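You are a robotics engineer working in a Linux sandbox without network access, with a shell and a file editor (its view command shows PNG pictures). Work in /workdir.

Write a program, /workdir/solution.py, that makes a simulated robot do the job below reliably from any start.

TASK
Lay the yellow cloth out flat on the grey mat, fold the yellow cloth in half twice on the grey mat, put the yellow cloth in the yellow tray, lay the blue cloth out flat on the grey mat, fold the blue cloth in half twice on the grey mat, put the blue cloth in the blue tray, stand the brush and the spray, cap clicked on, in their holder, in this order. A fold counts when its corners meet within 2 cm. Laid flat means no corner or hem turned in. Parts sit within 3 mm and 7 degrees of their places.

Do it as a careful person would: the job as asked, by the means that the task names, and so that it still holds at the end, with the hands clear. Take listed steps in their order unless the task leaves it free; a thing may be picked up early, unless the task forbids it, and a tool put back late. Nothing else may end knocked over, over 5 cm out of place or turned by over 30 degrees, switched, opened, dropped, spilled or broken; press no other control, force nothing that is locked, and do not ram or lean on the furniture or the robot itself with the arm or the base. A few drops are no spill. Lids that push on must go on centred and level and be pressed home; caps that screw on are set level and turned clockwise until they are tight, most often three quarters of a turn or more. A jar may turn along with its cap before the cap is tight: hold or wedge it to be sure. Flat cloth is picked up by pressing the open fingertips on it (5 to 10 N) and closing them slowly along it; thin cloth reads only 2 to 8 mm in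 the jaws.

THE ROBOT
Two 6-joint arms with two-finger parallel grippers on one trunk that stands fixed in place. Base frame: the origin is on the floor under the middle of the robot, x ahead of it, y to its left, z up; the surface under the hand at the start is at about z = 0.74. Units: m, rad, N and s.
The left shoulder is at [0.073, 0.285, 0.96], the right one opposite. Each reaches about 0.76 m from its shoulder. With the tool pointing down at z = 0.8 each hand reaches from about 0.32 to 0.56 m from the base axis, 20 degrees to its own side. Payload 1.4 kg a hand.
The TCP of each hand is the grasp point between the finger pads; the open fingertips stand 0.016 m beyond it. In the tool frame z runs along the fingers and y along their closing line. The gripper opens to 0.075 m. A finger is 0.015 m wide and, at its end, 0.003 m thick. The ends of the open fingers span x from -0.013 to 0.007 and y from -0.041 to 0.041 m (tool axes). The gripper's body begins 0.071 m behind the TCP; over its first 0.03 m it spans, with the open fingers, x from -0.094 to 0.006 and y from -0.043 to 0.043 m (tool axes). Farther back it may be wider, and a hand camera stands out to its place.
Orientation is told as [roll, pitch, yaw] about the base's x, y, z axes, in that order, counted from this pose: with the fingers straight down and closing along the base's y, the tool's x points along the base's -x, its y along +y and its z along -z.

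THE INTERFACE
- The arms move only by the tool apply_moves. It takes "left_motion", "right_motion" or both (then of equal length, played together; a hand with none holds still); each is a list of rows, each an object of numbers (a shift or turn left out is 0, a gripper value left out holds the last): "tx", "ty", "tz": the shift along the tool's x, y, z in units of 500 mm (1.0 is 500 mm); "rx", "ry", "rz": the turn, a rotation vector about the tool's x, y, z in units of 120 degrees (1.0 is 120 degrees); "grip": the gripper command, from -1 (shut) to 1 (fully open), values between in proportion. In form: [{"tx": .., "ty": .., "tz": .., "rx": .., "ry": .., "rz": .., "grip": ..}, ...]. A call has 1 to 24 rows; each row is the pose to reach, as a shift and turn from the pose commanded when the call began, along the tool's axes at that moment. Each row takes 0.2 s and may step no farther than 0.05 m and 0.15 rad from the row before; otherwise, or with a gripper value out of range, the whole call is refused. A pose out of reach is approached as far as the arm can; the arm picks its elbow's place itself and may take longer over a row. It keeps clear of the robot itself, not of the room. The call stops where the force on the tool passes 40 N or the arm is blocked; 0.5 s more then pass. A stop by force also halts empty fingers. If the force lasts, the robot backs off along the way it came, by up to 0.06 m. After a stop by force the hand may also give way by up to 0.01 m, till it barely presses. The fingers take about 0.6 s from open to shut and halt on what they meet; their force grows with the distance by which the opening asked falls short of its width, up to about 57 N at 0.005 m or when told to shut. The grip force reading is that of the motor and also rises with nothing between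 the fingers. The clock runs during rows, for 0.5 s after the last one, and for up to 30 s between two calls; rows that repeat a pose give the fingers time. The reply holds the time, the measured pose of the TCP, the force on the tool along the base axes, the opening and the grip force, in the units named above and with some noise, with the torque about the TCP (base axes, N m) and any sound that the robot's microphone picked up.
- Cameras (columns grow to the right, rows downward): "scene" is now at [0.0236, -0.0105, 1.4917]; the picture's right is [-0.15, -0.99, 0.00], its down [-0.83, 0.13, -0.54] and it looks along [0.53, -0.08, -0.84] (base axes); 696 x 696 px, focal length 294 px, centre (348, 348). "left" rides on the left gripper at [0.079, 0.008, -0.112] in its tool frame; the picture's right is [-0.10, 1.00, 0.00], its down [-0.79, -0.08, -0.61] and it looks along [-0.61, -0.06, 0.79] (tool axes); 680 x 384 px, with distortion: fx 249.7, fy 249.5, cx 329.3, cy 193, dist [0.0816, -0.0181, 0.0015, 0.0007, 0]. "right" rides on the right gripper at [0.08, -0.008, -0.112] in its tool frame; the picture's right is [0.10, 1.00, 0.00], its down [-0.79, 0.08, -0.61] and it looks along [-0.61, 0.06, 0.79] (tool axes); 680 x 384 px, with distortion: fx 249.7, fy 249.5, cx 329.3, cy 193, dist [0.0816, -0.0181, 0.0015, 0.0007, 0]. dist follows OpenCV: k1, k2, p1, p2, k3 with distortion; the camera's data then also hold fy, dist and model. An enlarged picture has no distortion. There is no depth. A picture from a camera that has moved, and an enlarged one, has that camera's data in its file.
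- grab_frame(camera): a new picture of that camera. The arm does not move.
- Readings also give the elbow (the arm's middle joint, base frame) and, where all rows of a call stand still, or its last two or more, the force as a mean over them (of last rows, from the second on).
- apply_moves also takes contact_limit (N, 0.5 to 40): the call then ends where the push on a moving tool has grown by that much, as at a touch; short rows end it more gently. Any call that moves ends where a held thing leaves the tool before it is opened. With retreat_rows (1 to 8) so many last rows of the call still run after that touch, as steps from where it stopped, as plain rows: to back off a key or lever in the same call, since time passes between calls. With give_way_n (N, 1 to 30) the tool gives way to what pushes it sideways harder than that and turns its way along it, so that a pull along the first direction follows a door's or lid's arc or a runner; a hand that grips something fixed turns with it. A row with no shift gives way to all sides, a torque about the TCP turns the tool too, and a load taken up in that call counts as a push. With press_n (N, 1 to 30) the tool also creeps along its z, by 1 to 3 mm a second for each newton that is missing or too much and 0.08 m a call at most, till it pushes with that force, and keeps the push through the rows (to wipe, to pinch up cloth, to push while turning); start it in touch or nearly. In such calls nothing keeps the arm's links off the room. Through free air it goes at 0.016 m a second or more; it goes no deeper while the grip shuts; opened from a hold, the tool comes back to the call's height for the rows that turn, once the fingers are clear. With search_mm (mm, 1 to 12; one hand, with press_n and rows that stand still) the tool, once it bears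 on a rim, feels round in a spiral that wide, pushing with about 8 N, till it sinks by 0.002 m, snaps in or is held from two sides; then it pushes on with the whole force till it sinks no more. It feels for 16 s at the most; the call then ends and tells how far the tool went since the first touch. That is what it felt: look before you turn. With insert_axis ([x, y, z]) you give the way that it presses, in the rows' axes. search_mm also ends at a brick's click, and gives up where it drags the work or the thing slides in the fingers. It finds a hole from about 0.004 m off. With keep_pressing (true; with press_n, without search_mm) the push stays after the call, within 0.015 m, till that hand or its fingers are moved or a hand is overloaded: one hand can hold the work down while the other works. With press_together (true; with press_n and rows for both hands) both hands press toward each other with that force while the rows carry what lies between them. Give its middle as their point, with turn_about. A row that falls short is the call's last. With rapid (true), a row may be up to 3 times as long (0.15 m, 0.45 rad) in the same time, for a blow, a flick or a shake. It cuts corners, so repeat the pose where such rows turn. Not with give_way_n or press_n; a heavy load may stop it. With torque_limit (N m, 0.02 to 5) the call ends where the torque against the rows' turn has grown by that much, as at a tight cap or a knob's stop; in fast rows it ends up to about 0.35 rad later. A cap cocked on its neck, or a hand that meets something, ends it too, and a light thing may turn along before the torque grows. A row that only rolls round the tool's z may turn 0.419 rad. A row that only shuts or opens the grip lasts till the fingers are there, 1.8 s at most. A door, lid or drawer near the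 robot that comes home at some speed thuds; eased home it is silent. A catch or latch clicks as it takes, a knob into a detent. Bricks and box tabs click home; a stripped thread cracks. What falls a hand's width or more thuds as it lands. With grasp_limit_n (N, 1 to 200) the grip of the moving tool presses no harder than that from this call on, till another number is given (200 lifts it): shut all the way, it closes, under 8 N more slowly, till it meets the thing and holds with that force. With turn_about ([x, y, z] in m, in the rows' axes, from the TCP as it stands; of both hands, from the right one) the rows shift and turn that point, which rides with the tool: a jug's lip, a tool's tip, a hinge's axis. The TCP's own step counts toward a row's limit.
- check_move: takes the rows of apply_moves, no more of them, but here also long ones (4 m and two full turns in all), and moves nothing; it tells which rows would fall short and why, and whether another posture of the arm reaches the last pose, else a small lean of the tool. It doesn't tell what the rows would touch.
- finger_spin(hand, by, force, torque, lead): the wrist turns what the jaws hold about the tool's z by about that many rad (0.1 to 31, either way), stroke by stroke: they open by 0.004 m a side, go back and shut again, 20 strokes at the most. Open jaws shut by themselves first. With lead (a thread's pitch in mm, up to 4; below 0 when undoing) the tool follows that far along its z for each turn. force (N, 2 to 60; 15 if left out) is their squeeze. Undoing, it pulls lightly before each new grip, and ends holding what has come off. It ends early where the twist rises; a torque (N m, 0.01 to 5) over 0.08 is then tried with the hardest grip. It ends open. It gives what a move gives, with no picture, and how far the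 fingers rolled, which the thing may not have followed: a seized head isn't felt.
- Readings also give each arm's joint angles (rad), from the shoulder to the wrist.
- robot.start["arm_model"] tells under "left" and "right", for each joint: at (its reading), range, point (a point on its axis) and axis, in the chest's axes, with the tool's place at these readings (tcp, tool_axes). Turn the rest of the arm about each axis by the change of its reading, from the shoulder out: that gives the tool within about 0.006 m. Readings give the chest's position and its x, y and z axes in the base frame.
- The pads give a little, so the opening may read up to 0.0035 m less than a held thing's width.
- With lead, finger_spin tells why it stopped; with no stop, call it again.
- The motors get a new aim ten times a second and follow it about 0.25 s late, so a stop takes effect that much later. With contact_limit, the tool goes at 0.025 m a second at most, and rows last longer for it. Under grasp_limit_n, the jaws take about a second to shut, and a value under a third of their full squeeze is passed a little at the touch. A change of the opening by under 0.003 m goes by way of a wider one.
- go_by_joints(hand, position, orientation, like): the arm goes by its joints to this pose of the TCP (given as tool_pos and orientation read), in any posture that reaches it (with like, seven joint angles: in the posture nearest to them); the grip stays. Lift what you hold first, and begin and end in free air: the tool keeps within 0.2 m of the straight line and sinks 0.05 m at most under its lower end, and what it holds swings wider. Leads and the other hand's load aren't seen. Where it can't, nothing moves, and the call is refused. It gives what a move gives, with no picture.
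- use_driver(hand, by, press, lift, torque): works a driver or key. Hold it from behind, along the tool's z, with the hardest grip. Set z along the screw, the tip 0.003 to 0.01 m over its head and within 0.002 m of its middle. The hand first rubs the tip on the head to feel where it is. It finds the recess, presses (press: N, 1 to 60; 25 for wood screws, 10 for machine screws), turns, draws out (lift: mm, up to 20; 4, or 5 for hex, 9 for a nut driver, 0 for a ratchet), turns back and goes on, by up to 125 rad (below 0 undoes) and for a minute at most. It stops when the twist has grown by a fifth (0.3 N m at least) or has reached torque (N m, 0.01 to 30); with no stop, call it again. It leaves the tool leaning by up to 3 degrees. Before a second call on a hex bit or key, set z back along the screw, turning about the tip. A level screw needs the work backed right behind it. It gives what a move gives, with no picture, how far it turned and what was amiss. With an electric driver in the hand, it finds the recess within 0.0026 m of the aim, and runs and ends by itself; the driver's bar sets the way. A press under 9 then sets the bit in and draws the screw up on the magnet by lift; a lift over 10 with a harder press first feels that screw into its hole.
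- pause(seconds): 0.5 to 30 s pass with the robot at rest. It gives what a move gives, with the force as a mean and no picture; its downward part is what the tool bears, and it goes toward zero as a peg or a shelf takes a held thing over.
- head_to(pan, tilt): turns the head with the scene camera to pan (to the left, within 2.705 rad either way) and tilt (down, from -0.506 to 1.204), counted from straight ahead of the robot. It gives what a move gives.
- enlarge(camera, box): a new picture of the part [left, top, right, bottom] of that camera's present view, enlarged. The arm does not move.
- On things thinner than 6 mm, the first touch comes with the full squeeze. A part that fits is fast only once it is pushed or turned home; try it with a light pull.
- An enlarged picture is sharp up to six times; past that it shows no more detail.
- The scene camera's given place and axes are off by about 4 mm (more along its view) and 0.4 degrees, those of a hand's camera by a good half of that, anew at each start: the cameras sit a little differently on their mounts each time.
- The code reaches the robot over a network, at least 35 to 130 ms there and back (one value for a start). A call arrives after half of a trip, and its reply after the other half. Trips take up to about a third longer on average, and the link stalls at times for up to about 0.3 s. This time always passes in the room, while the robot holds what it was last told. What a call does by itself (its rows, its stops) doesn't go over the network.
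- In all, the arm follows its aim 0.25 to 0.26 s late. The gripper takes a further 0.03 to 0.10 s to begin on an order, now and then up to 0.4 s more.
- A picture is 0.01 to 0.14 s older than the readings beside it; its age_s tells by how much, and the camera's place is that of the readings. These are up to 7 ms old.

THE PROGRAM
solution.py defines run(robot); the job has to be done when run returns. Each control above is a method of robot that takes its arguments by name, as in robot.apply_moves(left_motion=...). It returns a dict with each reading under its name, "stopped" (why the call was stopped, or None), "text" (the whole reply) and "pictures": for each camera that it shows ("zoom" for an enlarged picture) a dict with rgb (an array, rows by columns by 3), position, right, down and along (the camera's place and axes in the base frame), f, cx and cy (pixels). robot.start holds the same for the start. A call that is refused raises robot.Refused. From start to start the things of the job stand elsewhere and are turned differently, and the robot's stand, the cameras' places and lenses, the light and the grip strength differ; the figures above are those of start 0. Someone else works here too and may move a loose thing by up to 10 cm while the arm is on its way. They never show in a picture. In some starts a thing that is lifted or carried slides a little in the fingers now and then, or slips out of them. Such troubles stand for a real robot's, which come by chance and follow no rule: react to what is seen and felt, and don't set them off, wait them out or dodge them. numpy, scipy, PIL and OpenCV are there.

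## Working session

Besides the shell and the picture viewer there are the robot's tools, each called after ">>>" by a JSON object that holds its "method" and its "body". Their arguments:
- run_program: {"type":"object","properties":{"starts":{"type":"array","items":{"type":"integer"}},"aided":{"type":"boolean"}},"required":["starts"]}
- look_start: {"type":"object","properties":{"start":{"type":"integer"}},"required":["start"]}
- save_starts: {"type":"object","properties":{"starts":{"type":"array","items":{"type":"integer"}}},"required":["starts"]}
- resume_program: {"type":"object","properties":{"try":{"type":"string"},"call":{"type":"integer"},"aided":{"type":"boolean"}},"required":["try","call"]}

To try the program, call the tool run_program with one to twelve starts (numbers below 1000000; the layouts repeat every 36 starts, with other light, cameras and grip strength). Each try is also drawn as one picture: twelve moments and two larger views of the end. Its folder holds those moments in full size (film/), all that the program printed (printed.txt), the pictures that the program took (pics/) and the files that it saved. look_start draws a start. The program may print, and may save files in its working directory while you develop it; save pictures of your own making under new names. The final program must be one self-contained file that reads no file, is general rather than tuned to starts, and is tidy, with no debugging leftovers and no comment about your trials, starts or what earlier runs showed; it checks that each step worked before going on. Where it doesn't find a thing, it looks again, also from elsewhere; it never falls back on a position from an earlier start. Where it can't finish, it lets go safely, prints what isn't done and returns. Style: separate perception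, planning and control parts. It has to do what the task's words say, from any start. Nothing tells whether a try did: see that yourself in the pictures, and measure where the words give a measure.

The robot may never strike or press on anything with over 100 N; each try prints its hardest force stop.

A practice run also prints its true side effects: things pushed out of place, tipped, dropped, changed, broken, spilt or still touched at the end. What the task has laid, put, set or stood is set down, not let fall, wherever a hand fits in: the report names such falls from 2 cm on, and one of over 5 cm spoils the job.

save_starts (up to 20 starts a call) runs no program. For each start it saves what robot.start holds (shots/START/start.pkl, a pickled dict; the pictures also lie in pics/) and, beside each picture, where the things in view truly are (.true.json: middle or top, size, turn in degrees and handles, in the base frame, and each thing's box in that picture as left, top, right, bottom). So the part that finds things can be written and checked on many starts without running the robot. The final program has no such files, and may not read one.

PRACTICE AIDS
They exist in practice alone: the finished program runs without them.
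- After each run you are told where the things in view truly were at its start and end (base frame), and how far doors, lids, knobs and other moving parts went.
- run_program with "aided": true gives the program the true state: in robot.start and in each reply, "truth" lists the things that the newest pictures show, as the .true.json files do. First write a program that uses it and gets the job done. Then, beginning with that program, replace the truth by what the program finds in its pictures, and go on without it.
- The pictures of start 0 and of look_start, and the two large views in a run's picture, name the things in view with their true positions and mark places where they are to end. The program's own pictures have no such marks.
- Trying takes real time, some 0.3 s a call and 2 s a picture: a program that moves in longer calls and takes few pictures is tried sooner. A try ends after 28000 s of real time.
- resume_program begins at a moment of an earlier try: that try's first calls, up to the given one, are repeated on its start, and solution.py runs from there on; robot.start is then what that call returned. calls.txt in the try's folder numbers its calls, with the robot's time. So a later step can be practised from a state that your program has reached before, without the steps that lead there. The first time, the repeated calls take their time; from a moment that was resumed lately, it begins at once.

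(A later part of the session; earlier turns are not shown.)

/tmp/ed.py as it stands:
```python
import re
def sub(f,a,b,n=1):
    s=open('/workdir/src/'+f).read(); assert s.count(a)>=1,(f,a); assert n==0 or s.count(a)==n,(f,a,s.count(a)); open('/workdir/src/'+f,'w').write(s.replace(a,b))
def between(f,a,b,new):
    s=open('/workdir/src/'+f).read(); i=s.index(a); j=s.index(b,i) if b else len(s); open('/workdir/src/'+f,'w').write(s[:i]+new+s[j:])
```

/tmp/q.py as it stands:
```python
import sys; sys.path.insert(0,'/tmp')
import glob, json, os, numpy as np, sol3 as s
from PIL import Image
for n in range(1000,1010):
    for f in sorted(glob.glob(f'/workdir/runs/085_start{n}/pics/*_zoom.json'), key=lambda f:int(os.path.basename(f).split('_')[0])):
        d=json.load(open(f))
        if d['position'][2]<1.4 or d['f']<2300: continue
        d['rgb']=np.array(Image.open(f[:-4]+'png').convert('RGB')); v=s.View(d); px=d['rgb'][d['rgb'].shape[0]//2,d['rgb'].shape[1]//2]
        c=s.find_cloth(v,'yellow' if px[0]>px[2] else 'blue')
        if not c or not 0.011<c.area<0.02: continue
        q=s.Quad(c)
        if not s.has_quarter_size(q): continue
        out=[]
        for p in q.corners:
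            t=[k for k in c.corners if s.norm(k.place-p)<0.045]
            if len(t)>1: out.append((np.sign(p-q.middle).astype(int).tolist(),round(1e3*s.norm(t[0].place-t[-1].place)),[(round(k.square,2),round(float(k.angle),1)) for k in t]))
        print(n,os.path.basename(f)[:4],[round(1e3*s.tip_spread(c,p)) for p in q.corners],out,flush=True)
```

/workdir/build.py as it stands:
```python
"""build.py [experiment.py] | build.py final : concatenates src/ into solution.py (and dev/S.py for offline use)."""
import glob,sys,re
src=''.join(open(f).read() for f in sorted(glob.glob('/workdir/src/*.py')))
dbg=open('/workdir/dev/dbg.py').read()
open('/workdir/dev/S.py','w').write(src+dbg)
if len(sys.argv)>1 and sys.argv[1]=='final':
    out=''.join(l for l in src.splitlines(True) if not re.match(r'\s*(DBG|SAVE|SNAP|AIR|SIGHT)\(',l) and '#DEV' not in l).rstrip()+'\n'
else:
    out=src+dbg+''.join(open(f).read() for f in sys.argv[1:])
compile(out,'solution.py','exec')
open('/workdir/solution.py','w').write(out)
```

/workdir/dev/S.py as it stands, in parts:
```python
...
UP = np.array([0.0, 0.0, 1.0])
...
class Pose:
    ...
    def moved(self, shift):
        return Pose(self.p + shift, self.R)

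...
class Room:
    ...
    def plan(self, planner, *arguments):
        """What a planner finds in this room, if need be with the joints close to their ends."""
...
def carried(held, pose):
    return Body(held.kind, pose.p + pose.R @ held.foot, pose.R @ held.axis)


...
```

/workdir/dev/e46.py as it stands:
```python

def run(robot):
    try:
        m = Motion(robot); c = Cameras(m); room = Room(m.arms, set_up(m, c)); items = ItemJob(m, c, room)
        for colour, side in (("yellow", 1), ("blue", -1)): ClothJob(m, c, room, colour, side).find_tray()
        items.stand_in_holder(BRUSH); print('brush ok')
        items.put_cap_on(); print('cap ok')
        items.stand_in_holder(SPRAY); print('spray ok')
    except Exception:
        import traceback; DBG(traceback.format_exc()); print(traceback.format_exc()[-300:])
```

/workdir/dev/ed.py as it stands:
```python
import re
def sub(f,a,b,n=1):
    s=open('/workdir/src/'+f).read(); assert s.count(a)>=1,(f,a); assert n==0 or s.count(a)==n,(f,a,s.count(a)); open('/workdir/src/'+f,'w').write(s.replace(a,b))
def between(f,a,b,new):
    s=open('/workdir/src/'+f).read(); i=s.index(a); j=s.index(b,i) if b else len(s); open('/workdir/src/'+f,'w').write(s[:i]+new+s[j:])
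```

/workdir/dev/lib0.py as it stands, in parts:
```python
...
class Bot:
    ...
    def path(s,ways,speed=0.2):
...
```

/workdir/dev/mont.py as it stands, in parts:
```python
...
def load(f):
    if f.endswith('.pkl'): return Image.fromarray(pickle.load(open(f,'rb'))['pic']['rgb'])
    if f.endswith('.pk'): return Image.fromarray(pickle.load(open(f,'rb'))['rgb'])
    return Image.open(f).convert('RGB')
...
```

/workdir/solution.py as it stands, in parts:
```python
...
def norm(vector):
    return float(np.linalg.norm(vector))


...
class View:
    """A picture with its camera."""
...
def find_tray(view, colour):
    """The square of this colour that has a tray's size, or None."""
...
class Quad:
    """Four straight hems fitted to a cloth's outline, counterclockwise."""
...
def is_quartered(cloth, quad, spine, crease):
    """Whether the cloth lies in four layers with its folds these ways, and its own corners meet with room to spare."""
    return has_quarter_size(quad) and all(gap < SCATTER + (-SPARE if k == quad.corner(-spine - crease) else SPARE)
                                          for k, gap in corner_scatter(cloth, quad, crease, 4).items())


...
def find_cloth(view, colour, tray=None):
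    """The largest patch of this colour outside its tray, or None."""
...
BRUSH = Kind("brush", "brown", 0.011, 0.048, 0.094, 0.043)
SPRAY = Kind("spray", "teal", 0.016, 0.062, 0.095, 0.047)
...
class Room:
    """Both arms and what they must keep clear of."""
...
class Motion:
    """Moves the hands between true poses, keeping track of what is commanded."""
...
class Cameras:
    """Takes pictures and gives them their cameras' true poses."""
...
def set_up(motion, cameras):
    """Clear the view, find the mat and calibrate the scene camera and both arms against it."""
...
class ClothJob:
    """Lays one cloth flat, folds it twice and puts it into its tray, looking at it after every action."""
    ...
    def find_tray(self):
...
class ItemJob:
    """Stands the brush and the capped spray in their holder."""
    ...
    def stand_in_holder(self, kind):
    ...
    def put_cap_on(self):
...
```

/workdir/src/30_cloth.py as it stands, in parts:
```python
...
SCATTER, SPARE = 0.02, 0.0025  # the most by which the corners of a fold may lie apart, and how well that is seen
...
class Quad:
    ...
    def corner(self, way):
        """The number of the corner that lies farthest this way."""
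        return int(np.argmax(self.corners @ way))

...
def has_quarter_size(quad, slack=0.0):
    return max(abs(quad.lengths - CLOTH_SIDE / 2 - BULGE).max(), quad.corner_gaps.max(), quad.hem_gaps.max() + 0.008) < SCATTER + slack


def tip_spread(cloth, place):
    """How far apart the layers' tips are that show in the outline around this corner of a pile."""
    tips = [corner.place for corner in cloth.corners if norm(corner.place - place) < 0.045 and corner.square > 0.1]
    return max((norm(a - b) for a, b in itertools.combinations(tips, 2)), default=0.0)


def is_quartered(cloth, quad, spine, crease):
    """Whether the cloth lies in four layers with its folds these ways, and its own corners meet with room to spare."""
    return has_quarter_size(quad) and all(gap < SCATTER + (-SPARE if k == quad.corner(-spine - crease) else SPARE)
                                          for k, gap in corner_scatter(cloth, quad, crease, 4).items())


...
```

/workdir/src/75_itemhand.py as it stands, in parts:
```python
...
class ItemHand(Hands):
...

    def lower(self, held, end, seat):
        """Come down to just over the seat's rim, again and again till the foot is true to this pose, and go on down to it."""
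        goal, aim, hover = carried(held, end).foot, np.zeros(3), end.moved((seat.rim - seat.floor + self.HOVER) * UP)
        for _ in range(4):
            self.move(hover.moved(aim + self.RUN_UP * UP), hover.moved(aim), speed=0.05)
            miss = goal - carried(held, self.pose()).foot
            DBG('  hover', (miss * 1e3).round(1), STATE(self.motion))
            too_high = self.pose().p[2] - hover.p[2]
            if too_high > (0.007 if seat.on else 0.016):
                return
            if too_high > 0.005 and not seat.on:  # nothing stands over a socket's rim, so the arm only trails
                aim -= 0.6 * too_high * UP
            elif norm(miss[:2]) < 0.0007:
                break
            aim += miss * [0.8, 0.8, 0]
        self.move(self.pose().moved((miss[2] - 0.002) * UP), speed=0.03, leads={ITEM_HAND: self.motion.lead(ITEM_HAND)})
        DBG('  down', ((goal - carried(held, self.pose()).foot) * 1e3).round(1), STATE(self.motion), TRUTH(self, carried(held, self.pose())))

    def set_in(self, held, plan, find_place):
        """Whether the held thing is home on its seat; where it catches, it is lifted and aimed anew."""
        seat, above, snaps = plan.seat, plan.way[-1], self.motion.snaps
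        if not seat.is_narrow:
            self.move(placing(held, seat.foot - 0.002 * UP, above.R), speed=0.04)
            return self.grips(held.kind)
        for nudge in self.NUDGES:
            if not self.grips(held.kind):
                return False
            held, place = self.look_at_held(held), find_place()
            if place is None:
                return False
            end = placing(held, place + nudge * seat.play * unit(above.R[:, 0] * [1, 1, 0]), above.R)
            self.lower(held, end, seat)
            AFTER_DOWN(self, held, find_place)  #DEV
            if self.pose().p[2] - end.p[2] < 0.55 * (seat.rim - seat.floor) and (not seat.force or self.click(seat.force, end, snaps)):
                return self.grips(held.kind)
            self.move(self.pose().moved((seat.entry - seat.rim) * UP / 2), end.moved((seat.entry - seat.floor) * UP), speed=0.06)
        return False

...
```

```bash
cd /workdir; cat > /tmp/p.py <<'EOF'
import sys; sys.path.insert(0,'dev')
from ed import *
f='75_itemhand.py'
sub(f,'''    def lower(self, held, end, seat):
        """Come down to just over the seat's rim, again and again till the foot is true to this pose, and go on down to it."""
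        goal, aim, hover = carried(held, end).foot, np.zeros(3), end.moved((seat.rim - seat.floor + self.HOVER) * UP)
''','''    def lower(self, held, end, seat, aim):
        """Come down to just over the seat's rim, again and again till the foot is true to this pose, and go on down to it.

        The trailing arm is aimed off by aim at first. Returns how far to aim off the next time.
        """
        goal, hover = carried(held, end).foot, end.moved((seat.rim - seat.floor + self.HOVER) * UP)
''')
sub(f,'''            if too_high > (0.007 if seat.on else 0.016):
                return
''','''            if too_high > (0.007 if seat.on else 0.016):
                return aim + miss * [0.8, 0.8, 0]
''')
sub(f,'''
    def set_in(self, held, plan, find_place):''','''        return aim

    def set_in(self, held, plan, find_place):''')
sub(f,'seat, above, snaps = plan.seat, plan.way[-1], self.motion.snaps','seat, above, snaps, aim = plan.seat, plan.way[-1], self.motion.snaps, np.zeros(3)')
sub(f,'            self.lower(held, end, seat)\n','            aim = np.clip(self.lower(held, end, seat, aim), -0.01, 0.01) * [1, 1, 0]\n')
EOF
python3 /tmp/p.py; sed -n '/    def lower/,/    def click/p' src/75_itemhand.py; sed -i "s/d\['f'\]<2300/d['f']<1250/" /tmp/q.py; (OMP_NUM_THREADS=1 timeout 170 python3 /tmp/q.py > /tmp/q.txt 2>&1 &) ; sed -i "s/        items.stand_in_holder(BRUSH)/        items.ATTEMPTS = 4\n        items.stand_in_holder(BRUSH)/" dev/e46.py; python3 build.py dev/e46.py; python3 -c "import solution"
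```

```text
    def lower(self, held, end, seat, aim):
        """Come down to just over the seat's rim, again and again till the foot is true to this pose, and go on down to it.

        The trailing arm is aimed off by aim at first. Returns how far to aim off the next time.
        """
        goal, hover = carried(held, end).foot, end.moved((seat.rim - seat.floor + self.HOVER) * UP)
        for _ in range(4):
            self.move(hover.moved(aim + self.RUN_UP * UP), hover.moved(aim), speed=0.05)
            miss = goal - carried(held, self.pose()).foot
            DBG('  hover', (miss * 1e3).round(1), STATE(self.motion))
            too_high = self.pose().p[2] - hover.p[2]
            if too_high > (0.007 if seat.on else 0.016):
                return aim + miss * [0.8, 0.8, 0]
            if too_high > 0.005 and not seat.on:  # nothing stands over a socket's rim, so the arm only trails
                aim -= 0.6 * too_high * UP
            elif norm(miss[:2]) < 0.0007:
                break
            aim += miss * [0.8, 0.8, 0]
        self.move(self.pose().moved((miss[2] - 0.002) * UP), speed=0.03, leads={ITEM_HAND: self.motion.lead(ITEM_HAND)})
        DBG('  down', ((goal - carried(held, self.pose()).foot) * 1e3).round(1), STATE(self.motion), TRUTH(self, carried(held, self.pose())))
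        return aim

    def set_in(self, held, plan, find_place):
        """Whether the held thing is home on its seat; where it catches, it is lifted and aimed anew."""
        seat, above, snaps, aim = plan.seat, plan.way[-1], self.motion.snaps, np.zeros(3)
        if not seat.is_narrow:
            self.move(placing(held, seat.foot - 0.002 * UP, above.R), speed=0.04)
            return self.grips(held.kind)
        for nudge in self.NUDGES:
            if not self.grips(held.kind):
                return False
            held, place = self.look_at_held(held), find_place()
            if place is None:
                return False
            end = placing(held, place + nudge * seat.play * unit(above.R[:, 0] * [1, 1, 0]), above.R)
            aim = np.clip(self.lower(held, end, seat, aim), -0.01, 0.01) * [1, 1, 0]
            AFTER_DOWN(self, held, find_place)  #DEV
            if self.pose().p[2] - end.p[2] < 0.55 * (seat.rim - seat.floor) and (not seat.force or self.click(seat.force, end, snaps)):
                return self.grips(held.kind)
            self.move(self.pose().moved((seat.entry - seat.rim) * UP / 2), end.moved((seat.entry - seat.floor) * UP), speed=0.06)
        return False

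    def click(self, force, end, snaps):
```

>>> {"method": "resume_program", "body": {"try": "085_start1005", "call": 1}}

```text
start 1005: the program ran to its end; ended at 239 s after 241 calls; force stops 0; side effects: none; picture: runs/091_start1005/film.png
truly, at the start (base frame, m): yellow cloth middle [0.454, 0.218, 0.754]; grey mat top [0.533, 0.01, 0.74], turned -90.0 degrees; yellow tray top [0.673, 0.282, 0.744], turned -90.0 degrees; blue cloth middle [0.446, -0.249, 0.755]; blue tray top [0.673, -0.262, 0.744], turned -90.0 degrees; screen spray middle [0.406, -0.541, 0.786], turned 23.0 degrees; dust brush middle [0.404, -0.405, 0.787], turned -143.0 degrees; spray cap middle [0.45, -0.46, 0.754], turned 66.0 degrees; parcel box right front ear middle [0.397, -0.701, 0.741], turned to -0.0 degrees (shut 90.0, open 0.0); parcel box inner wall middle [0.518, -0.648, 0.741], turned to -0.0 degrees (shut 90.0, open 0.0); parcel box right side middle [0.397, -0.793, 0.741], turned to 0.0 degrees (shut 90.0, open 0.0); parcel box wall top middle [0.518, -0.675, 0.741], turned to -0.0 degrees (shut 90.0, open 0.0); mended phone middle [0.568, -0.565, 0.748], turned -174.0 degrees; parcel box front wall middle [0.518, -0.703, 0.741], turned to -0.0 degrees (shut 90.0, open 0.0)
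truly, at the end (base frame, m): yellow cloth middle [0.454, 0.218, 0.754]; grey mat top [0.533, 0.01, 0.74], turned -90.0 degrees; yellow tray top [0.673, 0.282, 0.744], turned -90.0 degrees; blue cloth middle [0.446, -0.249, 0.755]; blue tray top [0.673, -0.262, 0.744], turned -90.0 degrees; screen spray middle [0.53, -0.201, 0.786], turned 37.0 degrees; dust brush middle [0.577, -0.43, 0.791], turned -142.0 degrees; spray cap middle [0.484, -0.405, 0.757], turned 76.0 degrees
truly, parts that move: parcel box right front ear turns from 90 (shut) to 0 (open) degrees: -0 at the start, -0 to -0 on the way, -0 at the end; parcel box inner wall turns from 90 (shut) to 0 (open) degrees: -0 at the start, -0 to -0 on the way, -0 at the end; parcel box right side turns from 90 (shut) to 0 (open) degrees: 0 at the start, 0 to 0 on the way, 0 at the end; parcel box wall top turns from 90 (shut) to 0 (open) degrees: -0 at the start, -0 to -0 on the way, -0 at the end; parcel box front wall turns from 90 (shut) to 0 (open) degrees: -0 at the start, -0 to -0 on the way, -0 at the end; parcel box left front ear turns from 90 (shut) to 0 (open) degrees: -0 at the start, -0 to -0 on the way, -0 at the end; parcel box left side turns from 90 (shut) to 0 (open) degrees: 0 at the start, 0 to 0 on the way, 0 at the end
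brush ok
Traceback (most recent call last):
  File "solution.py", line 3256, in run
    items.put_cap_on(); print('cap ok')
    ~~~~~~~~~~~~~~~~^^
  File "solution.py", line 3102, in put_cap_on
    raise Failed("the cap is not clicked on the spray")
<run_path>.Failed: the cap is not clicked on the spray
```

```bash
cd /workdir; cp final1.py solution.py; grep -v "held \|holder (\|sight spray\|collar" runs/091_start1005/log.txt | cut -c1-130 | tail -60; cut -c1-200 /tmp/q.txt
```

```text
  hover [ -2.   -0.1 -27.2] r [ 0.574 -0.432] z=56.1 tilt=-0.1 w=20.6 g=55 F=[ 2. -0.  2.] t=67.7 #58
  down [-4.9  1.7 -1.7] r [ 0.577 -0.434] z=30.6 tilt=-0.0 w=20.6 g=56 F=[0. 0. 2.] t=69.3 #59 [0.5773, -0.435, 0.0047]
  released [ 5.1 -1.3  0.6] r [ 0.584 -0.436] z=39.2 tilt=-0.0 w=44.5 g=0 F=[-9.  3. -2.] t=71.2 #61
look {'brush': [0.5755, -0.4323, 0.003], 'spray': [0.4038, -0.5442, 0.0], 'cap': [0.4473, -0.4624, 0.0]} [#64 t=75.6 real=51]
look {'brush': [0.5755, -0.4323, 0.003], 'spray': [0.4037, -0.5442, 0.0], 'cap': [0.4473, -0.4624, 0.0]} [#65 t=75.6 real=52]
  sight cap expected [0.4473, -0.4624, 0.0] seen None
look {'brush': [0.5755, -0.4323, 0.003], 'spray': [0.4037, -0.5442, 0.0], 'cap': [0.4606, -0.4023, 0.0]} [#70 t=83.5 real=57]
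  sight cap expected [0.4606, -0.4023, 0.0] seen ([-0.4, -3.1, 0.0], [0.4602, -0.4055, 0.0], 0.98)
  sight cap expected [0.4602, -0.4055, 0.0] seen ([0.4, -0.1, 0.0], [0.4606, -0.4056, 0.0], 0.92)
 took cap [ 0.7  1.5 21.3] [-0.185 -0.005 -0.983] r [ 0.46  -0.407] z=4.5 tilt=-0.3 w=22.7 g=55 F=[-0.  1.  0.] t=93.4 #80
 carried r [ 0.412 -0.546] z=114.6 tilt=0.3 w=22.7 g=56 F=[ 8. -4. -0.] t=96.6 #81
  hover [ -5.7   0.1 -23.5] r [ 0.409 -0.546] z=97.5 tilt=0.2 w=22.7 g=56 F=[ 4. -3.  3.] t=99.0 #86
  hover [ -2.2   0.9 -24.6] r [ 0.405 -0.547] z=98.7 tilt=0.3 w=22.7 g=56 F=[0. 0. 2.] t=102.7 #92
  hover [  1.5   0.  -21.2] r [ 0.401 -0.544] z=94.7 tilt=0.1 w=22.7 g=56 F=[ 2. -2.  2.] t=106.5 #98
  hover [ -0.6   0.3 -23.4] r [ 0.403 -0.544] z=96.9 tilt=0.2 w=22.7 g=56 F=[0. 0. 1.] t=108.3 #99
  hover [  0.6  -0.6 -24.1] r [ 0.404 -0.544] z=97.9 tilt=0.2 w=22.7 g=56 F=[-1.  2.  1.] t=111.9 #105
  hover [ -2.3   2.7 -24.1] r [ 0.402 -0.545] z=97.2 tilt=0.2 w=22.7 g=56 F=[ 3. -1.  4.] t=115.7 #111
  hover [  1.1  -0.9 -24.6] r [ 0.404 -0.545] z=98.2 tilt=0.2 w=22.6 g=56 F=[ 0. -0.  2.] t=119.2 #117
  hover [  1.   -0.6 -22.4] r [ 0.403 -0.543] z=96.0 tilt=0.2 w=22.6 g=56 F=[-4.  2.  0.] t=123.0 #123
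  hover [  0.5  -0.3 -22.3] r [ 0.403 -0.544] z=96.0 tilt=0.4 w=22.6 g=56 F=[-4.  3.  1.] t=124.8 #124
  down [ -1.3   1.  -10.8] r [ 0.405 -0.545] z=84.5 tilt=0.3 w=22.6 g=56 F=[ 2. -1.  7.] t=126.5 #125 [0.4044, -0.5458, 0.0802]
  hover [ -1.5  -0.9 -23.4] r [ 0.402 -0.541] z=97.1 tilt=0.2 w=22.6 g=57 F=[ 2. -1.  4.] t=130.7 #131
  hover [  1.   -1.9 -23.5] r [ 0.405 -0.546] z=96.7 tilt=0.2 w=22.6 g=56 F=[-3.  2.  2.] t=134.2 #137
  released [1.5 0.3 0.3] r [ 0.471 -0.408] z=14.5 tilt=0.3 w=44.7 g=0 F=[ 2.  0. -2.] t=142.2 #142
look {'brush': [0.5755, -0.4323, 0.003], 'spray': [0.4038, -0.5443, 0.0], 'cap': [0.4858, -0.4165, 0.0114]} [#145 t=146.0 real=105
 aside spray [ 0.5202 -0.2019  0.74  ] False
 took spray [11.8  0.9 46.8] [-0.203 -0.006 -0.979] r [ 0.408 -0.547] z=29.6 tilt=-0.2 w=30.8 g=56 F=[-2. -0.  0.] t=156.8 #155
 carried r [ 0.529 -0.203] z=67.5 tilt=-0.1 w=30.8 g=56 F=[-2. -0.  1.] t=161.2 #156
  released [-0.1  0.5 -0.3] r [ 0.532 -0.204] z=39.4 tilt=0.2 w=53.8 g=0 F=[-2. -0.  0.] t=165.1 #159
look {'brush': [0.5755, -0.4323, 0.003], 'spray': [0.5286, -0.2033, 0.0], 'cap': [0.4731, -0.4063, 0.0]} [#162 t=169.6 real=117]
  sight cap expected [0.4731, -0.4063, 0.0] seen ([0.4, -2.9, 0.0], [0.4735, -0.4093, 0.0], 0.97)
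  sight cap expected [0.4735, -0.4093, 0.0] seen ([0.3, 0.9, 0.0], [0.4738, -0.4084, 0.0], 0.95)
 took cap [ 2.7  0.6 22. ] [-0.195  0.003 -0.981] r [ 0.474 -0.408] z=4.4 tilt=0.1 w=22.8 g=56 F=[-0.  0.  2.] t=179.7 #172
 carried r [ 0.533 -0.203] z=110.9 tilt=-0.1 w=22.8 g=56 F=[ 2.  1. -0.] t=183.1 #173
  hover [ -3.4   0.5 -20.1] r [ 0.531 -0.203] z=93.6 tilt=-0.2 w=22.8 g=56 F=[-0.  1. -1.] t=185.3 #178
  hover [ -1.6   0.5 -19.3] r [ 0.529 -0.204] z=92.8 tilt=0.0 w=22.8 g=56 F=[3. 0. 2.] t=187.1 #179
  hover [ -3.   -0.7 -23.2] r [ 0.53  -0.202] z=96.6 tilt=-0.1 w=22.8 g=56 F=[-5. -2.  0.] t=188.9 #180
  hover [ -2.8  -1.  -23.2] r [ 0.53  -0.204] z=95.5 tilt=0.0 w=22.8 g=56 F=[8. 2. 5.] t=192.4 #186
  hover [  2.    1.4 -23. ] r [ 0.523 -0.206] z=95.3 tilt=-0.1 w=22.8 g=56 F=[7. 1. 4.] t=196.3 #192
  hover [  2.2   0.4 -22.5] r [ 0.523 -0.205] z=94.8 tilt=-0.2 w=22.8 g=57 F=[-7. -3.  1.] t=198.2 #193
  hover [ -0.7   0.1 -23.4] r [ 0.526 -0.205] z=95.7 tilt=-0.2 w=22.8 g=56 F=[-5. -1.  0.] t=199.6 #194
  hover [  0.7  -0.4 -23.3] r [ 0.528 -0.204] z=95.9 tilt=-0.2 w=22.8 g=56 F=[-10.  -3.  -1.] t=203.3 #200
  hover [ -3.   -0.2 -23.1] r [ 0.528 -0.204] z=95.5 tilt=-0.2 w=22.8 g=56 F=[9. 1. 4.] t=207.4 #206
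  hover [  2.1   0.7 -23.5] r [ 0.528 -0.205] z=95.9 tilt=-0.2 w=22.8 g=56 F=[-6. -2.  1.] t=210.9 #212
  hover [  2.2   0.  -17.1] r [ 0.525 -0.204] z=89.4 tilt=-0.4 w=22.8 g=56 F=[ 3. -0.  1.] t=214.8 #218
  hover [  0.7  -0.4 -21.2] r [ 0.527 -0.204] z=93.5 tilt=-0.4 w=22.8 g=56 F=[-9. -3. -1.] t=216.6 #219
  hover [ -0.6  -0.1 -21.5] r [ 0.528 -0.204] z=93.8 tilt=-0.2 w=22.8 g=56 F=[-6. -1.  0.] t=218.4 #220
  down [ -2.9  -1.6 -10.3] r [ 0.53  -0.203] z=82.5 tilt=0.0 w=22.8 g=56 F=[-4. -0.  6.] t=220.1 #221 [0.531, -0.203, 0.0772]
  hover [ -3.3   0.8 -23.3] r [ 0.527 -0.205] z=95.7 tilt=-0.0 w=22.8 g=56 F=[7. 2. 3.] t=224.1 #227
  hover [  1.2  -0.4 -25.9] r [ 0.53  -0.203] z=98.6 tilt=-0.1 w=22.8 g=56 F=[ 1. -0.  2.] t=227.7 #233
  released [1.9 0.1 0.9] r [ 0.484 -0.41 ] z=14.0 tilt=-0.2 w=45.0 g=0 F=[ 0. -0. -1.] t=235.6 #238
look {'brush': [0.5755, -0.4323, 0.003], 'spray': [0.5291, -0.2033, 0.0], 'cap': [0.4847, -0.4099, 0.0]} [#241 t=239.2 real=176]
Traceback (most recent call last):
  File "solution.py", line 3256, in run
    items.put_cap_on(); print('cap ok')
    ~~~~~~~~~~~~~~~~^^
  File "solution.py", line 3102, in put_cap_on
    raise Failed("the cap is not clicked on the spray")
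<run_path>.Failed: the cap is not clicked on the spray

1000 530_ [0, 0, 0, 0] [([-1, -1], 22, [(0.95, 1.6), (0.0, 3.0)])]
1000 540_ [0, 0, 0, 0] [([-1, -1], 20, [(0.91, 1.7), (0.0, 2.9)]), ([1, -1], 12, [(0.22, 2.1), (0.02, 2.3)])]
1000 551_ [0, 0, 0, 0] [([-1, -1], 19, [(0.89, 1.7), (0.0, 2.9)]), ([1, -1], 12, [(0.27, 2.1), (0.01, 2.4)])]
1000 949_ [0, 0, 0, 0] [([-1, -1], 14, [(0.0, 2.6), (0.31, 2.1)])]
1000 960_ [0, 0, 0, 0] [([-1, -1], 13, [(0.01, 2.4), (0.4, 2.0)])]
1000 970_ [0, 0, 0, 0] []
1000 1076 [0, 0, 0, 0] [([-1, -1], 31, [(0.02, 2.4), (0.65, 1.7)]), ([1, -1], 18, [(0.02, 2.5), (0.04, 2.4)])]
1000 1086 [0, 34, 0, 0] [([-1, -1], 34, [(0.17, 2.0), (0.74, 1.6)]), ([1, -1], 20, [(0.24, 2.0), (0.01, 2.6)])]
1000 1096 [0, 34, 0, 0] [([-1, -1], 34, [(0.16, 2.1), (0.77, 1.6)]), ([1, -1], 21, [(0.0, 2.7), (0.12, 2.2)])]
1000 1339 [0, 0, 0, 0] [([1, -1], 15, [(0.03, 2.2), (0.36, 2.0)]), ([-1, 1], 20, [(0.28, 2.1), (0.0, 2.8)])]
1000 1351 [0, 0, 0, 0] [([1, -1], 18, [(0.02, 2.3), (0.3, 2.1)]), ([-1, 1], 20, [(0.36, 2.0), (0.0, 2.8)])]
1000 1363 [0, 0, 0, 0] [([1, -1], 18, [(0.03, 2.2), (0.29, 2.1)]), ([-1, 1], 20, [(0.36, 2.0), (0.0, 2.8)])]
1000 1539 [0, 0, 0, 0] [([-1, 1], 17, [(0.0, 2.7), (0.05, 2.3)])]
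1000 1551 [0, 0, 0, 0] [([-1, 1], 15, [(0.0, 2.7), (0.25, 1.8)])]
1000 1561 [0, 0, 0, 0] [([-1, 1], 17, [(0.01, 2.6), (0.04, 2.4)]), ([1, -1], 17, [(0.0, 2.9), (0.63, 1.9)])]
1000 1666 [0, 0, 0, 0] [([1, -1], 16, [(0.0, 2.7), (0.06, 2.4)])]
1000 1678 [0, 0, 0, 0] [([1, -1], 15, [(0.0, 2.7), (0.07, 2.3)])]
1000 1883 [0, 0, 0, 0] [([-1, -1], 13, [(0.0, 2.7), (0.0, 2.8)]), ([1, -1], 23, [(0.0, 2.6), (0.21, 2.0)])]
1000 1893 [0, 0, 0, 0] [([-1, -1], 27, [(0.08, 2.1), (0.0, 2.7)]), ([1, -1], 21, [(0.0, 2.6), (0.2, 2.0)])]
1000 1903 [0, 0, 0, 0] [([-1, -1], 30, [(0.08, 2.2), (0.0, 3.3), (0.0, 2.7)]), ([1, -1], 21, [(0.0, 2.6), (0.19, 2.0)])]
1000 2366 [0, 0, 0, 0] [([1, -1], 17, [(0.05, 2.4), (0.09, 2.3)])]
1000 2377 [0, 0, 0, 0] [([1, -1], 16, [(0.05, 2.4), (0.12, 2.2)])]
1000 2388 [0, 0, 0, 0] [([1, -1], 16, [(0.05, 2.4), (0.13, 2.2)])]
1000 2550 [0, 0, 0, 0] [([1, -1], 32, [(0.01, 2.5), (0.96, 1.5)])]
1000 2706 [0, 0, 0, 0] []
1001 243_ [0, 0, 0, 0] []
1001 255_ [0, 0, 0, 0] []
1001 801_ [0, 0, 0, 0] []
1001 945_ [0, 0, 0, 0] [([1, 1], 23, [(0.0, 2.9), (0.87, 1.6)])]
1002 263_ [0, 0, 0, 0] []
1002 653_ [0, 0, 0, 0] [([1, 1], 21, [(0.48, 1.8), (0.01, 2.5)])]
1002 666_ [0, 0, 0, 0] [([-1, 1], 18, [(0.0, 2.8), (0.54, 1.9)]), ([1, 1], 21, [(0.5, 1.8), (0.01, 2.5)])]
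1003 706_ [0, 0, 0, 0] [([-1, -1], 32, [(0.02, 2.4), (0.53, 1.6)])]
1003 718_ [0, 0, 0, 0] [([-1, -1], 31, [(0.01, 2.4), (0.62, 1.6)])]
1003 730_ [0, 0, 0, 0] [([-1, -1], 35, [(0.01, 2.4), (0.61, 1.6)])]
1003 924_ [0, 0, 0, 0] [([1, -1], 21, [(0.01, 2.5), (0.46, 1.7)])]
1003 1114 [0, 0, 0, 0] []
1004 417_ [0, 0, 0, 0] []
1004 428_ [0, 0, 0, 0] []
1004 440_ [0, 0, 0, 0] []
1004 665_ [0, 0, 0, 0] [([-1, -1], 33, [(0.0, 2.7), (0.96, 1.6)]), ([1, -1], 19, [(0.0, 2.9), (0.5, 2.0)])]
1004 676_ [0, 0, 0, 0] [([1, -1], 20, [(0.0, 2.8), (0.45, 2.0)])]
1004 686_ [0, 0, 0, 0] [([1, -1], 16, [(0.0, 2.9), (0.47, 2.0)])]
1004 1365 [0, 0, 0, 0] []
1004 1536 [0, 0, 0, 0] []
1005 194_ [0, 0, 0, 0] [([1, -1], 22, [(0.0, 2.7), (0.47, 1.9)])]
1005 411_ [0, 0, 0, 0] []
1005 423_ [0, 0, 0, 0] []
1005 435_ [0, 0, 0, 0] []
1005 1868 [0, 0, 0, 0] [([1, -1], 21, [(0.55, 1.9), (0.0, 2.7)])]
1005 3044 [0, 0, 0, 0] [([-1, 1], 22, [(0.73, 1.8), (0.0, 3.0)])]
1005 3055 [0, 0, 0, 0] [([-1, 1], 24, [(0.59, 1.7), (0.01, 2.2)])]
1005 3066 [0, 0, 0, 0] [([-1, 1], 26, [(0.52, 1.8), (0.01, 2.2)])]
1005 3451 [0, 0, 0, 0] [([1, -1], 38, [(0.4, 1.9), (0.0, 2.4)]), ([1, 1], 26, [(0.0, 2.8), (0.71, 1.6)])]
1005 3462 [0, 0, 0, 0] [([1, -1], 37, [(0.44, 1.8), (0.01, 2.3)]), ([1, 1], 25, [(0.0, 2.9), (0.79, 1.6)])]
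1005 3474 [0, 0, 0, 0] [([1, -1], 37, [(0.45, 1.8), (0.0, 2.4)]), ([1, 1], 24, [(0.0, 3.0), (0.81, 1.6)])]
1005 3741 [0, 0, 0, 0] [([-1, 1], 18, [(0.08, 2.3), (0.0, 2.8)])]
1006 337_ [0, 0, 0, 0] []
1006 608_ [0, 0, 0, 0] []
1006 620_ [0, 0, 0, 0] []
1007 259_ [0, 0, 0, 0] []
1007 442_ [0, 0, 0, 0] [([1, 1], 41, [(0.0, 2.8), (0.18, 1.9)])]
1007 453_ [0, 0, 0, 0] [([1, 1], 40, [(0.0, 2.8), (0.15, 1.9)])]
1007 465_ [0, 0, 0, 0] [([1, 1], 40, [(0.0, 2.8), (0.12, 2.0)])]
1007 669_ [0, 0, 0, 0] []
1008 213_ [0, 0, 0, 0] []
1008 485_ [0, 0, 0, 0] []
1009 255_ [0, 0, 0, 0] []
1009 266_ [0, 0, 0, 0] []
1009 856_ [0, 0, 0, 0] []
1009 868_ [0, 0, 0, 0] []
1009 1268 [0, 0, 0, 0] [([-1, -1], 22, [(0.0, 2.9), (0.37, 1.9)])]
1009 1278 [0, 0, 0, 0] []
1009 1435 [0, 0, 0, 0] [([1, 1], 42, [(0.09, 2.1), (0.98, 1.6)])]
1009 1447 [0, 0, 42, 0] [([1, 1], 42, [(0.11, 2.1), (0.93, 1.7)])]
1009 1457 [0, 0, 0, 0] [([1, 1], 41, [(0.08, 2.1), (0.94, 1.7)])]
1009 1673 [0, 0, 0, 0] [([1, 1], 31, [(0.01, 2.4), (0.74, 1.4)])]
1009 1683 [0, 0, 0, 0] [([1, 1], 30, [(0.0, 2.6), (0.8, 1.4)])]
1009 1694 [0, 0, 0, 0] [([1, 1], 30, [(0.0, 2.6), (0.81, 1.4)])]
```

```bash
cd /workdir; pkill -f /tmp/q.py; cat > /tmp/p.py <<'EOF'
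import sys; sys.path.insert(0,'dev')
from ed import *
f='75_itemhand.py'
sub(f,'''            if too_high > (0.007 if seat.on else 0.016):
''','''            may_catch = seat.on and (norm(miss[:2]) > 0.0035 or aim[2] < -0.004)  # on the nozzle
            if too_high > (0.007 if may_catch else 0.016):
''')
sub(f,'''            if too_high > 0.005 and not seat.on:  # nothing stands over a socket's rim, so the arm only trails
''','''            if too_high > 0.005:
''')
sub(f,'np.clip(self.lower(held, end, seat, aim), -0.01, 0.01) * [1, 1, 0]','np.clip(self.lower(held, end, seat, aim), [-0.01, -0.01, -0.006], 0.01)')
f='30_cloth.py'
sub(f,'< 0.045 and corner.square > 0.1]','< 0.045 and corner.angle < 2.7]')
sub(f,'''    return has_quarter_size(quad) and all(gap''','''    if tip_spread(cloth, quad.corners[quad.corner(spine - crease)]) > SCATTER + 2 * SPARE:
        return False
    return has_quarter_size(quad) and all(gap''')
EOF
python3 /tmp/p.py; python3 build.py final; cp solution.py final3.py; python3 build.py dev/e46.py; python3 -c "import solution"
```

```text
(no output)
```

```bash
cd /workdir; grep -c may_catch solution.py final3.py; grep -c "cap ok" solution.py
```

```text
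solution.py:2
final3.py:2
1
```

>>> {"method": "resume_program", "body": {"try": "085_start1005", "call": 1}}

```text
start 1005: the program ran to its end; ended at 145 s after 127 calls; force stops 0; side effects: none; picture: runs/092_start1005/film.png
truly, at the start (base frame, m): yellow cloth middle [0.454, 0.218, 0.754]; grey mat top [0.533, 0.01, 0.74], turned -90.0 degrees; yellow tray top [0.673, 0.282, 0.744], turned -90.0 degrees; blue cloth middle [0.446, -0.249, 0.755]; blue tray top [0.673, -0.262, 0.744], turned -90.0 degrees; screen spray middle [0.406, -0.541, 0.786], turned 23.0 degrees; dust brush middle [0.404, -0.405, 0.787], turned -143.0 degrees; spray cap middle [0.45, -0.46, 0.754], turned 66.0 degrees; parcel box right front ear middle [0.397, -0.701, 0.741], turned to -0.0 degrees (shut 90.0, open 0.0); parcel box inner wall middle [0.518, -0.648, 0.741], turned to -0.0 degrees (shut 90.0, open 0.0); parcel box right side middle [0.397, -0.793, 0.741], turned to 0.0 degrees (shut 90.0, open 0.0); parcel box wall top middle [0.518, -0.675, 0.741], turned to -0.0 degrees (shut 90.0, open 0.0); mended phone middle [0.568, -0.565, 0.748], turned -174.0 degrees; parcel box front wall middle [0.518, -0.703, 0.741], turned to -0.0 degrees (shut 90.0, open 0.0)
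truly, at the end (base frame, m): yellow cloth middle [0.454, 0.218, 0.754]; grey mat top [0.533, 0.01, 0.74], turned -90.0 degrees; yellow tray top [0.673, 0.282, 0.744], turned -90.0 degrees; blue cloth middle [0.446, -0.249, 0.755]; blue tray top [0.673, -0.262, 0.744], turned -90.0 degrees; screen spray middle [0.53, -0.43, 0.79], turned -61.0 degrees; dust brush middle [0.577, -0.43, 0.791], turned -140.0 degrees; spray cap middle [0.53, -0.43, 0.827], turned -6.0 degrees
truly, parts that move: parcel box right front ear turns from 90 (shut) to 0 (open) degrees: -0 at the start, -0 to -0 on the way, -0 at the end; parcel box inner wall turns from 90 (shut) to 0 (open) degrees: -0 at the start, -0 to -0 on the way, -0 at the end; parcel box right side turns from 90 (shut) to 0 (open) degrees: 0 at the start, 0 to 0 on the way, 0 at the end; parcel box wall top turns from 90 (shut) to 0 (open) degrees: -0 at the start, -0 to -0 on the way, -0 at the end; parcel box front wall turns from 90 (shut) to 0 (open) degrees: -0 at the start, -0 to -0 on the way, -0 at the end; parcel box left front ear turns from 90 (shut) to 0 (open) degrees: -0 at the start, -0 to -0 on the way, -0 at the end; parcel box left side turns from 90 (shut) to 0 (open) degrees: 0 at the start, 0 to 0 on the way, 0 at the end
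brush ok
cap ok
spray ok
```

```bash
cd /workdir; cp final3.py solution.py; grep -v "held \|holder (\|sight \|collar" runs/092_start1005/log.txt | cut -c1-130 | tail -70; sed -n '/^def tip_spread/,/^def lies_in/p' final3.py
```

```text
left 7 sightings, last err [-0.29 -0.56 -0.03] [-2.5 -0.2 -2.3] True
right 7 sightings, last err [ 0.12 -0.28  0.13] [-1.1  0.9 -1.3] True
 TRAY yellow [0.142 0.273] 0.0
 TRAY blue [ 0.142 -0.273] 0.0
look {'brush': [0.4019, -0.4077, 0.0], 'spray': [0.4038, -0.544, 0.0]} [#39 t=45.2 real=38]
 took brush [12.7 -0.1 40.5] [-0.297  0.002 -0.955] r [ 0.406 -0.411] z=25.7 tilt=0.1 w=20.6 g=56 F=[1. 0. 1.] t=57.5 #49
 carried r [ 0.586 -0.436] z=74.9 tilt=-0.1 w=20.6 g=57 F=[-12.   3.  -1.] t=60.4 #50
  hover [ -5.7   1.9 -32.6] r [ 0.588 -0.436] z=61.3 tilt=-0.1 w=20.6 g=56 F=[1. 0. 2.] t=62.2 #55
  hover [  1.2   1.  -19.1] r [ 0.581 -0.435] z=47.8 tilt=-0.1 w=20.6 g=56 F=[ 5. -1.  1.] t=63.9 #56
  hover [  0.2   0.1 -21.4] r [ 0.582 -0.434] z=50.1 tilt=-0.1 w=20.6 g=56 F=[-4.  1.  1.] t=65.7 #57
  down [ 0.4 -0.3 -4.5] r [ 0.582 -0.434] z=33.2 tilt=-0.1 w=20.6 g=56 F=[-0. -1.  2.] t=67.1 #58 [0.5772, -0.4329, 0.0075]
  released [ 4.3 -1.5  0.7] r [ 0.587 -0.436] z=44.1 tilt=0.1 w=44.6 g=0 F=[-1.  0.  0.] t=69.0 #60
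look {'brush': [0.5757, -0.4321, 0.003], 'spray': [0.4038, -0.544, 0.0], 'cap': [0.4472, -0.462, 0.0]} [#63 t=73.4 real=55]
look {'brush': [0.5757, -0.4321, 0.003], 'spray': [0.4038, -0.544, 0.0], 'cap': [0.4472, -0.462, 0.0]} [#64 t=73.4 real=56]
look {'brush': [0.5757, -0.4321, 0.003], 'spray': [0.4038, -0.544, 0.0], 'cap': [0.4606, -0.4022, 0.0]} [#69 t=81.2 real=62]
 took cap [ 5.3 -1.5 21.4] [-0.204 -0.002 -0.979] r [ 0.464 -0.406] z=5.5 tilt=-0.0 w=22.9 g=56 F=[4. 0. 0.] t=90.9 #79
 carried r [ 0.411 -0.546] z=114.6 tilt=0.3 w=22.9 g=55 F=[ 5. -2. -1.] t=94.1 #80
  hover [ -5.2   0.8 -23.8] r [ 0.41  -0.548] z=98.7 tilt=0.2 w=22.9 g=56 F=[-4.  2.  1.] t=96.3 #85
  hover [ -1.3  -1.4 -24.9] r [ 0.406 -0.546] z=99.8 tilt=0.2 w=22.9 g=56 F=[ 1. -2.  1.] t=100.2 #91
  hover [ -1.5   1.4 -19.7] r [ 0.406 -0.549] z=94.6 tilt=0.2 w=22.9 g=56 F=[-3.  3.  1.] t=101.6 #92
  hover [  1.    0.3 -18.4] r [ 0.404 -0.547] z=93.3 tilt=0.2 w=22.9 g=55 F=[ 1. -1.  1.] t=103.5 #93
  hover [ -0.2   0.1 -19.6] r [ 0.405 -0.547] z=94.5 tilt=0.3 w=22.9 g=56 F=[-1.  0.  2.] t=105.3 #94
  down [-6.2  3.3 -5.4] r [ 0.411 -0.55 ] z=80.2 tilt=0.6 w=22.9 g=56 F=[-1. -1.  2.] t=106.7 #95 [0.4087, -0.5492, 0.075]
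   ! 96 apply_moves None ['heard: snap']
  pushed 20.0 [-4.3  3.4 -7.1] r [ 0.406 -0.547] z=73.1 tilt=0.3 w=22.9 g=56 F=[ 5. -5.  4.] t=108.5 #96
  released [ 0.3 -0.3  0.2] r [ 0.407 -0.545] z=75.0 tilt=0.6 w=44.8 g=0 F=[-2.  1. -2.] t=110.6 #98
look {'brush': [0.5757, -0.4321, 0.003], 'spray': [0.4051, -0.5427, 0.0], 'cap': [0.4051, -0.5427, 0.066]} [#101 t=114.5 real=87]
look {'brush': [0.5757, -0.4321, 0.003], 'spray': [0.4051, -0.5427, 0.0], 'cap': [0.4051, -0.5427, 0.066]} [#102 t=114.5 real=88]
 took spray [ 1.8 -0.1 48.4] [-0.002  0.003 -1.   ] r [ 0.405 -0.546] z=31.9 tilt=-0.1 w=30.5 g=56 F=[ 2. -0.  2.] t=124.4 #112
 carried r [ 0.532 -0.433] z=75.2 tilt=0.7 w=30.5 g=56 F=[ 1. -1.  2.] t=129.1 #113
  hover [ -7.2   0.8 -32.2] r [ 0.533 -0.435] z=67.6 tilt=1.3 w=30.5 g=56 F=[0. 1. 2.] t=131.4 #118
  hover [  1.8  -0.6 -19.5] r [ 0.524 -0.434] z=54.8 tilt=0.2 w=30.5 g=56 F=[1. 2. 0.] t=133.0 #119
  hover [  0.3  -0.7 -21.5] r [ 0.526 -0.434] z=56.9 tilt=0.5 w=30.5 g=56 F=[-7.  3.  0.] t=134.9 #120
  hover [ -2.7   1.9 -26. ] r [ 0.529 -0.436] z=61.3 tilt=1.0 w=30.5 g=56 F=[1. 0. 1.] t=136.7 #121
  down [0.6 1.7 0.6] r [ 0.526 -0.436] z=34.7 tilt=0.2 w=30.5 g=56 F=[-2.  0.  3.] t=138.3 #122 [0.5253, -0.4356, 0.0024]
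  released [1.7 0.2 0.7] r [ 0.528 -0.436] z=41.4 tilt=0.2 w=53.6 g=0 F=[-3.  2. -1.] t=140.4 #124
look {'brush': [0.5757, -0.4321, 0.003], 'spray': [0.5272, -0.432, 0.003], 'cap': [0.5272, -0.432, 0.069]} [#127 t=145.2 real=108]
def tip_spread(cloth, place):
    """How far apart the layers' tips are that show in the outline around this corner of a pile."""
    tips = [corner.place for corner in cloth.corners if norm(corner.place - place) < 0.045 and corner.angle < 2.7]
    return max((norm(a - b) for a, b in itertools.combinations(tips, 2)), default=0.0)


def is_quartered(cloth, quad, spine, crease):
    """Whether the cloth lies in four layers with its folds these ways, and its own corners meet with room to spare."""
    if tip_spread(cloth, quad.corners[quad.corner(spine - crease)]) > SCATTER + 2 * SPARE:
        return False
    return has_quarter_size(quad) and all(gap < SCATTER + (-SPARE if k == quad.corner(-spine - crease) else SPARE)
                                          for k, gap in corner_scatter(cloth, quad, crease, 4).items())


def lies_in(cloth, tray):
```

```bash
cd /workdir; timeout 40 python3 - <<'EOF'
import json, numpy as np, final3 as s, final1 as o
from PIL import Image
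for n,ks in {1000:(2550,2706),1001:(801,945),1002:(263,666),1003:(924,1114),1004:(1365,1536),1006:(337,620),1008:(213,485),1009:(1278,1694)}.items():
    out=[]
    for k,col,side in zip(ks,('yellow','blue'),(1,-1)):
        f=f'runs/085_start{n}/pics/{k}_zoom.'; d=json.load(open(f+'json')); d['rgb']=np.array(Image.open(f+'png').convert('RGB'))
        c=s.find_cloth(s.View(d),col); q=s.Quad(c); a=(c,q,np.array([1.,0]),np.array([0.,side]))
        out.append((bool(o.is_quartered(*a)),bool(s.is_quartered(*a))))
    print(n,out)
EOF
cp final3.py solution.py; cat >> solution.py <<'EOF'


def run(robot):
    m = Motion(robot); c = Cameras(m); room = Room(m.arms, set_up(m, c)); items = ItemJob(m, c, room)
    for colour, side in (("yellow", 1), ("blue", -1)): ClothJob(m, c, room, colour, side).find_tray()
    items.ATTEMPTS = 3
    try:
        items.stand_in_holder(BRUSH); print('brush ok')
        items.put_cap_on(); print('cap ok')
        items.stand_in_holder(SPRAY); print('spray ok')
    except Failed as e:
        print('FAILED', e)
EOF
```

```text
1000 [(True, False), (True, True)]
1001 [(True, True), (True, True)]
1002 [(True, True), (True, True)]
1003 [(True, True), (True, True)]
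1004 [(True, True), (True, True)]
1006 [(True, True), (True, True)]
1008 [(True, True), (True, True)]
1009 [(True, True), (False, False)]
```

>>> {"method": "resume_program", "body": {"try": "085_start1002", "call": 1}}

```text
start 1002: the program ran to its end; ended at 128 s after 115 calls; force stops 0; side effects: none; picture: runs/093_start1002/film.png
truly, at the start (base frame, m): yellow cloth middle [0.335, 0.317, 0.754]; grey mat top [0.433, 0.01, 0.74], turned -90.0 degrees; yellow tray top [0.573, 0.282, 0.744], turned -90.0 degrees; blue cloth middle [0.4, -0.291, 0.752]; blue tray top [0.573, -0.262, 0.744], turned -90.0 degrees; screen spray middle [0.335, -0.52, 0.786], turned -145.0 degrees; dust brush middle [0.412, -0.391, 0.787], turned 94.0 degrees; spray cap middle [0.336, -0.46, 0.754], turned -121.0 degrees; parcel box right front ear middle [0.297, -0.701, 0.741], turned to -0.0 degrees (shut 90.0, open 0.0); parcel box inner wall middle [0.418, -0.648, 0.741], turned to -0.0 degrees (shut 90.0, open 0.0); mended phone middle [0.468, -0.565, 0.748], turned -174.0 degrees; parcel box wall top middle [0.418, -0.675, 0.741], turned to -0.0 degrees (shut 90.0, open 0.0); parcel box front wall middle [0.418, -0.703, 0.741], turned to -0.0 degrees (shut 90.0, open 0.0); parcel box right side middle [0.297, -0.793, 0.741], turned to 0.0 degrees (shut 90.0, open 0.0); yellow tray middle [0.573, 0.282, 0.75], turned -90.0 degrees; parcel box middle [0.418, -0.793, 0.741], turned -180.0 degrees
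truly, at the end (base frame, m): yellow cloth middle [0.335, 0.317, 0.754]; grey mat top [0.433, 0.01, 0.74], turned -90.0 degrees; yellow tray top [0.573, 0.282, 0.744], turned -90.0 degrees; blue cloth middle [0.4, -0.291, 0.752]; blue tray top [0.573, -0.262, 0.744], turned -90.0 degrees; screen spray middle [0.429, -0.431, 0.79], turned -126.0 degrees; dust brush middle [0.477, -0.43, 0.791], turned 126.0 degrees; spray cap middle [0.429, -0.431, 0.827], turned -95.0 degrees
truly, parts that move: parcel box right front ear turns from 90 (shut) to 0 (open) degrees: -0 at the start, -0 to -0 on the way, -0 at the end; parcel box inner wall turns from 90 (shut) to 0 (open) degrees: -0 at the start, -0 to -0 on the way, -0 at the end; parcel box wall top turns from 90 (shut) to 0 (open) degrees: -0 at the start, -0 to -0 on the way, -0 at the end; parcel box front wall turns from 90 (shut) to 0 (open) degrees: -0 at the start, -0 to -0 on the way, -0 at the end; parcel box right side turns from 90 (shut) to 0 (open) degrees: 0 at the start, 0 to 0 on the way, 0 at the end; parcel box left front ear turns from 90 (shut) to 0 (open) degrees: -0 at the start, -0 to -0 on the way, -0 at the end; parcel box left side turns from 90 (shut) to 0 (open) degrees: 0 at the start, 0 to 0 on the way, 0 at the end
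brush ok
cap ok
spray ok
```

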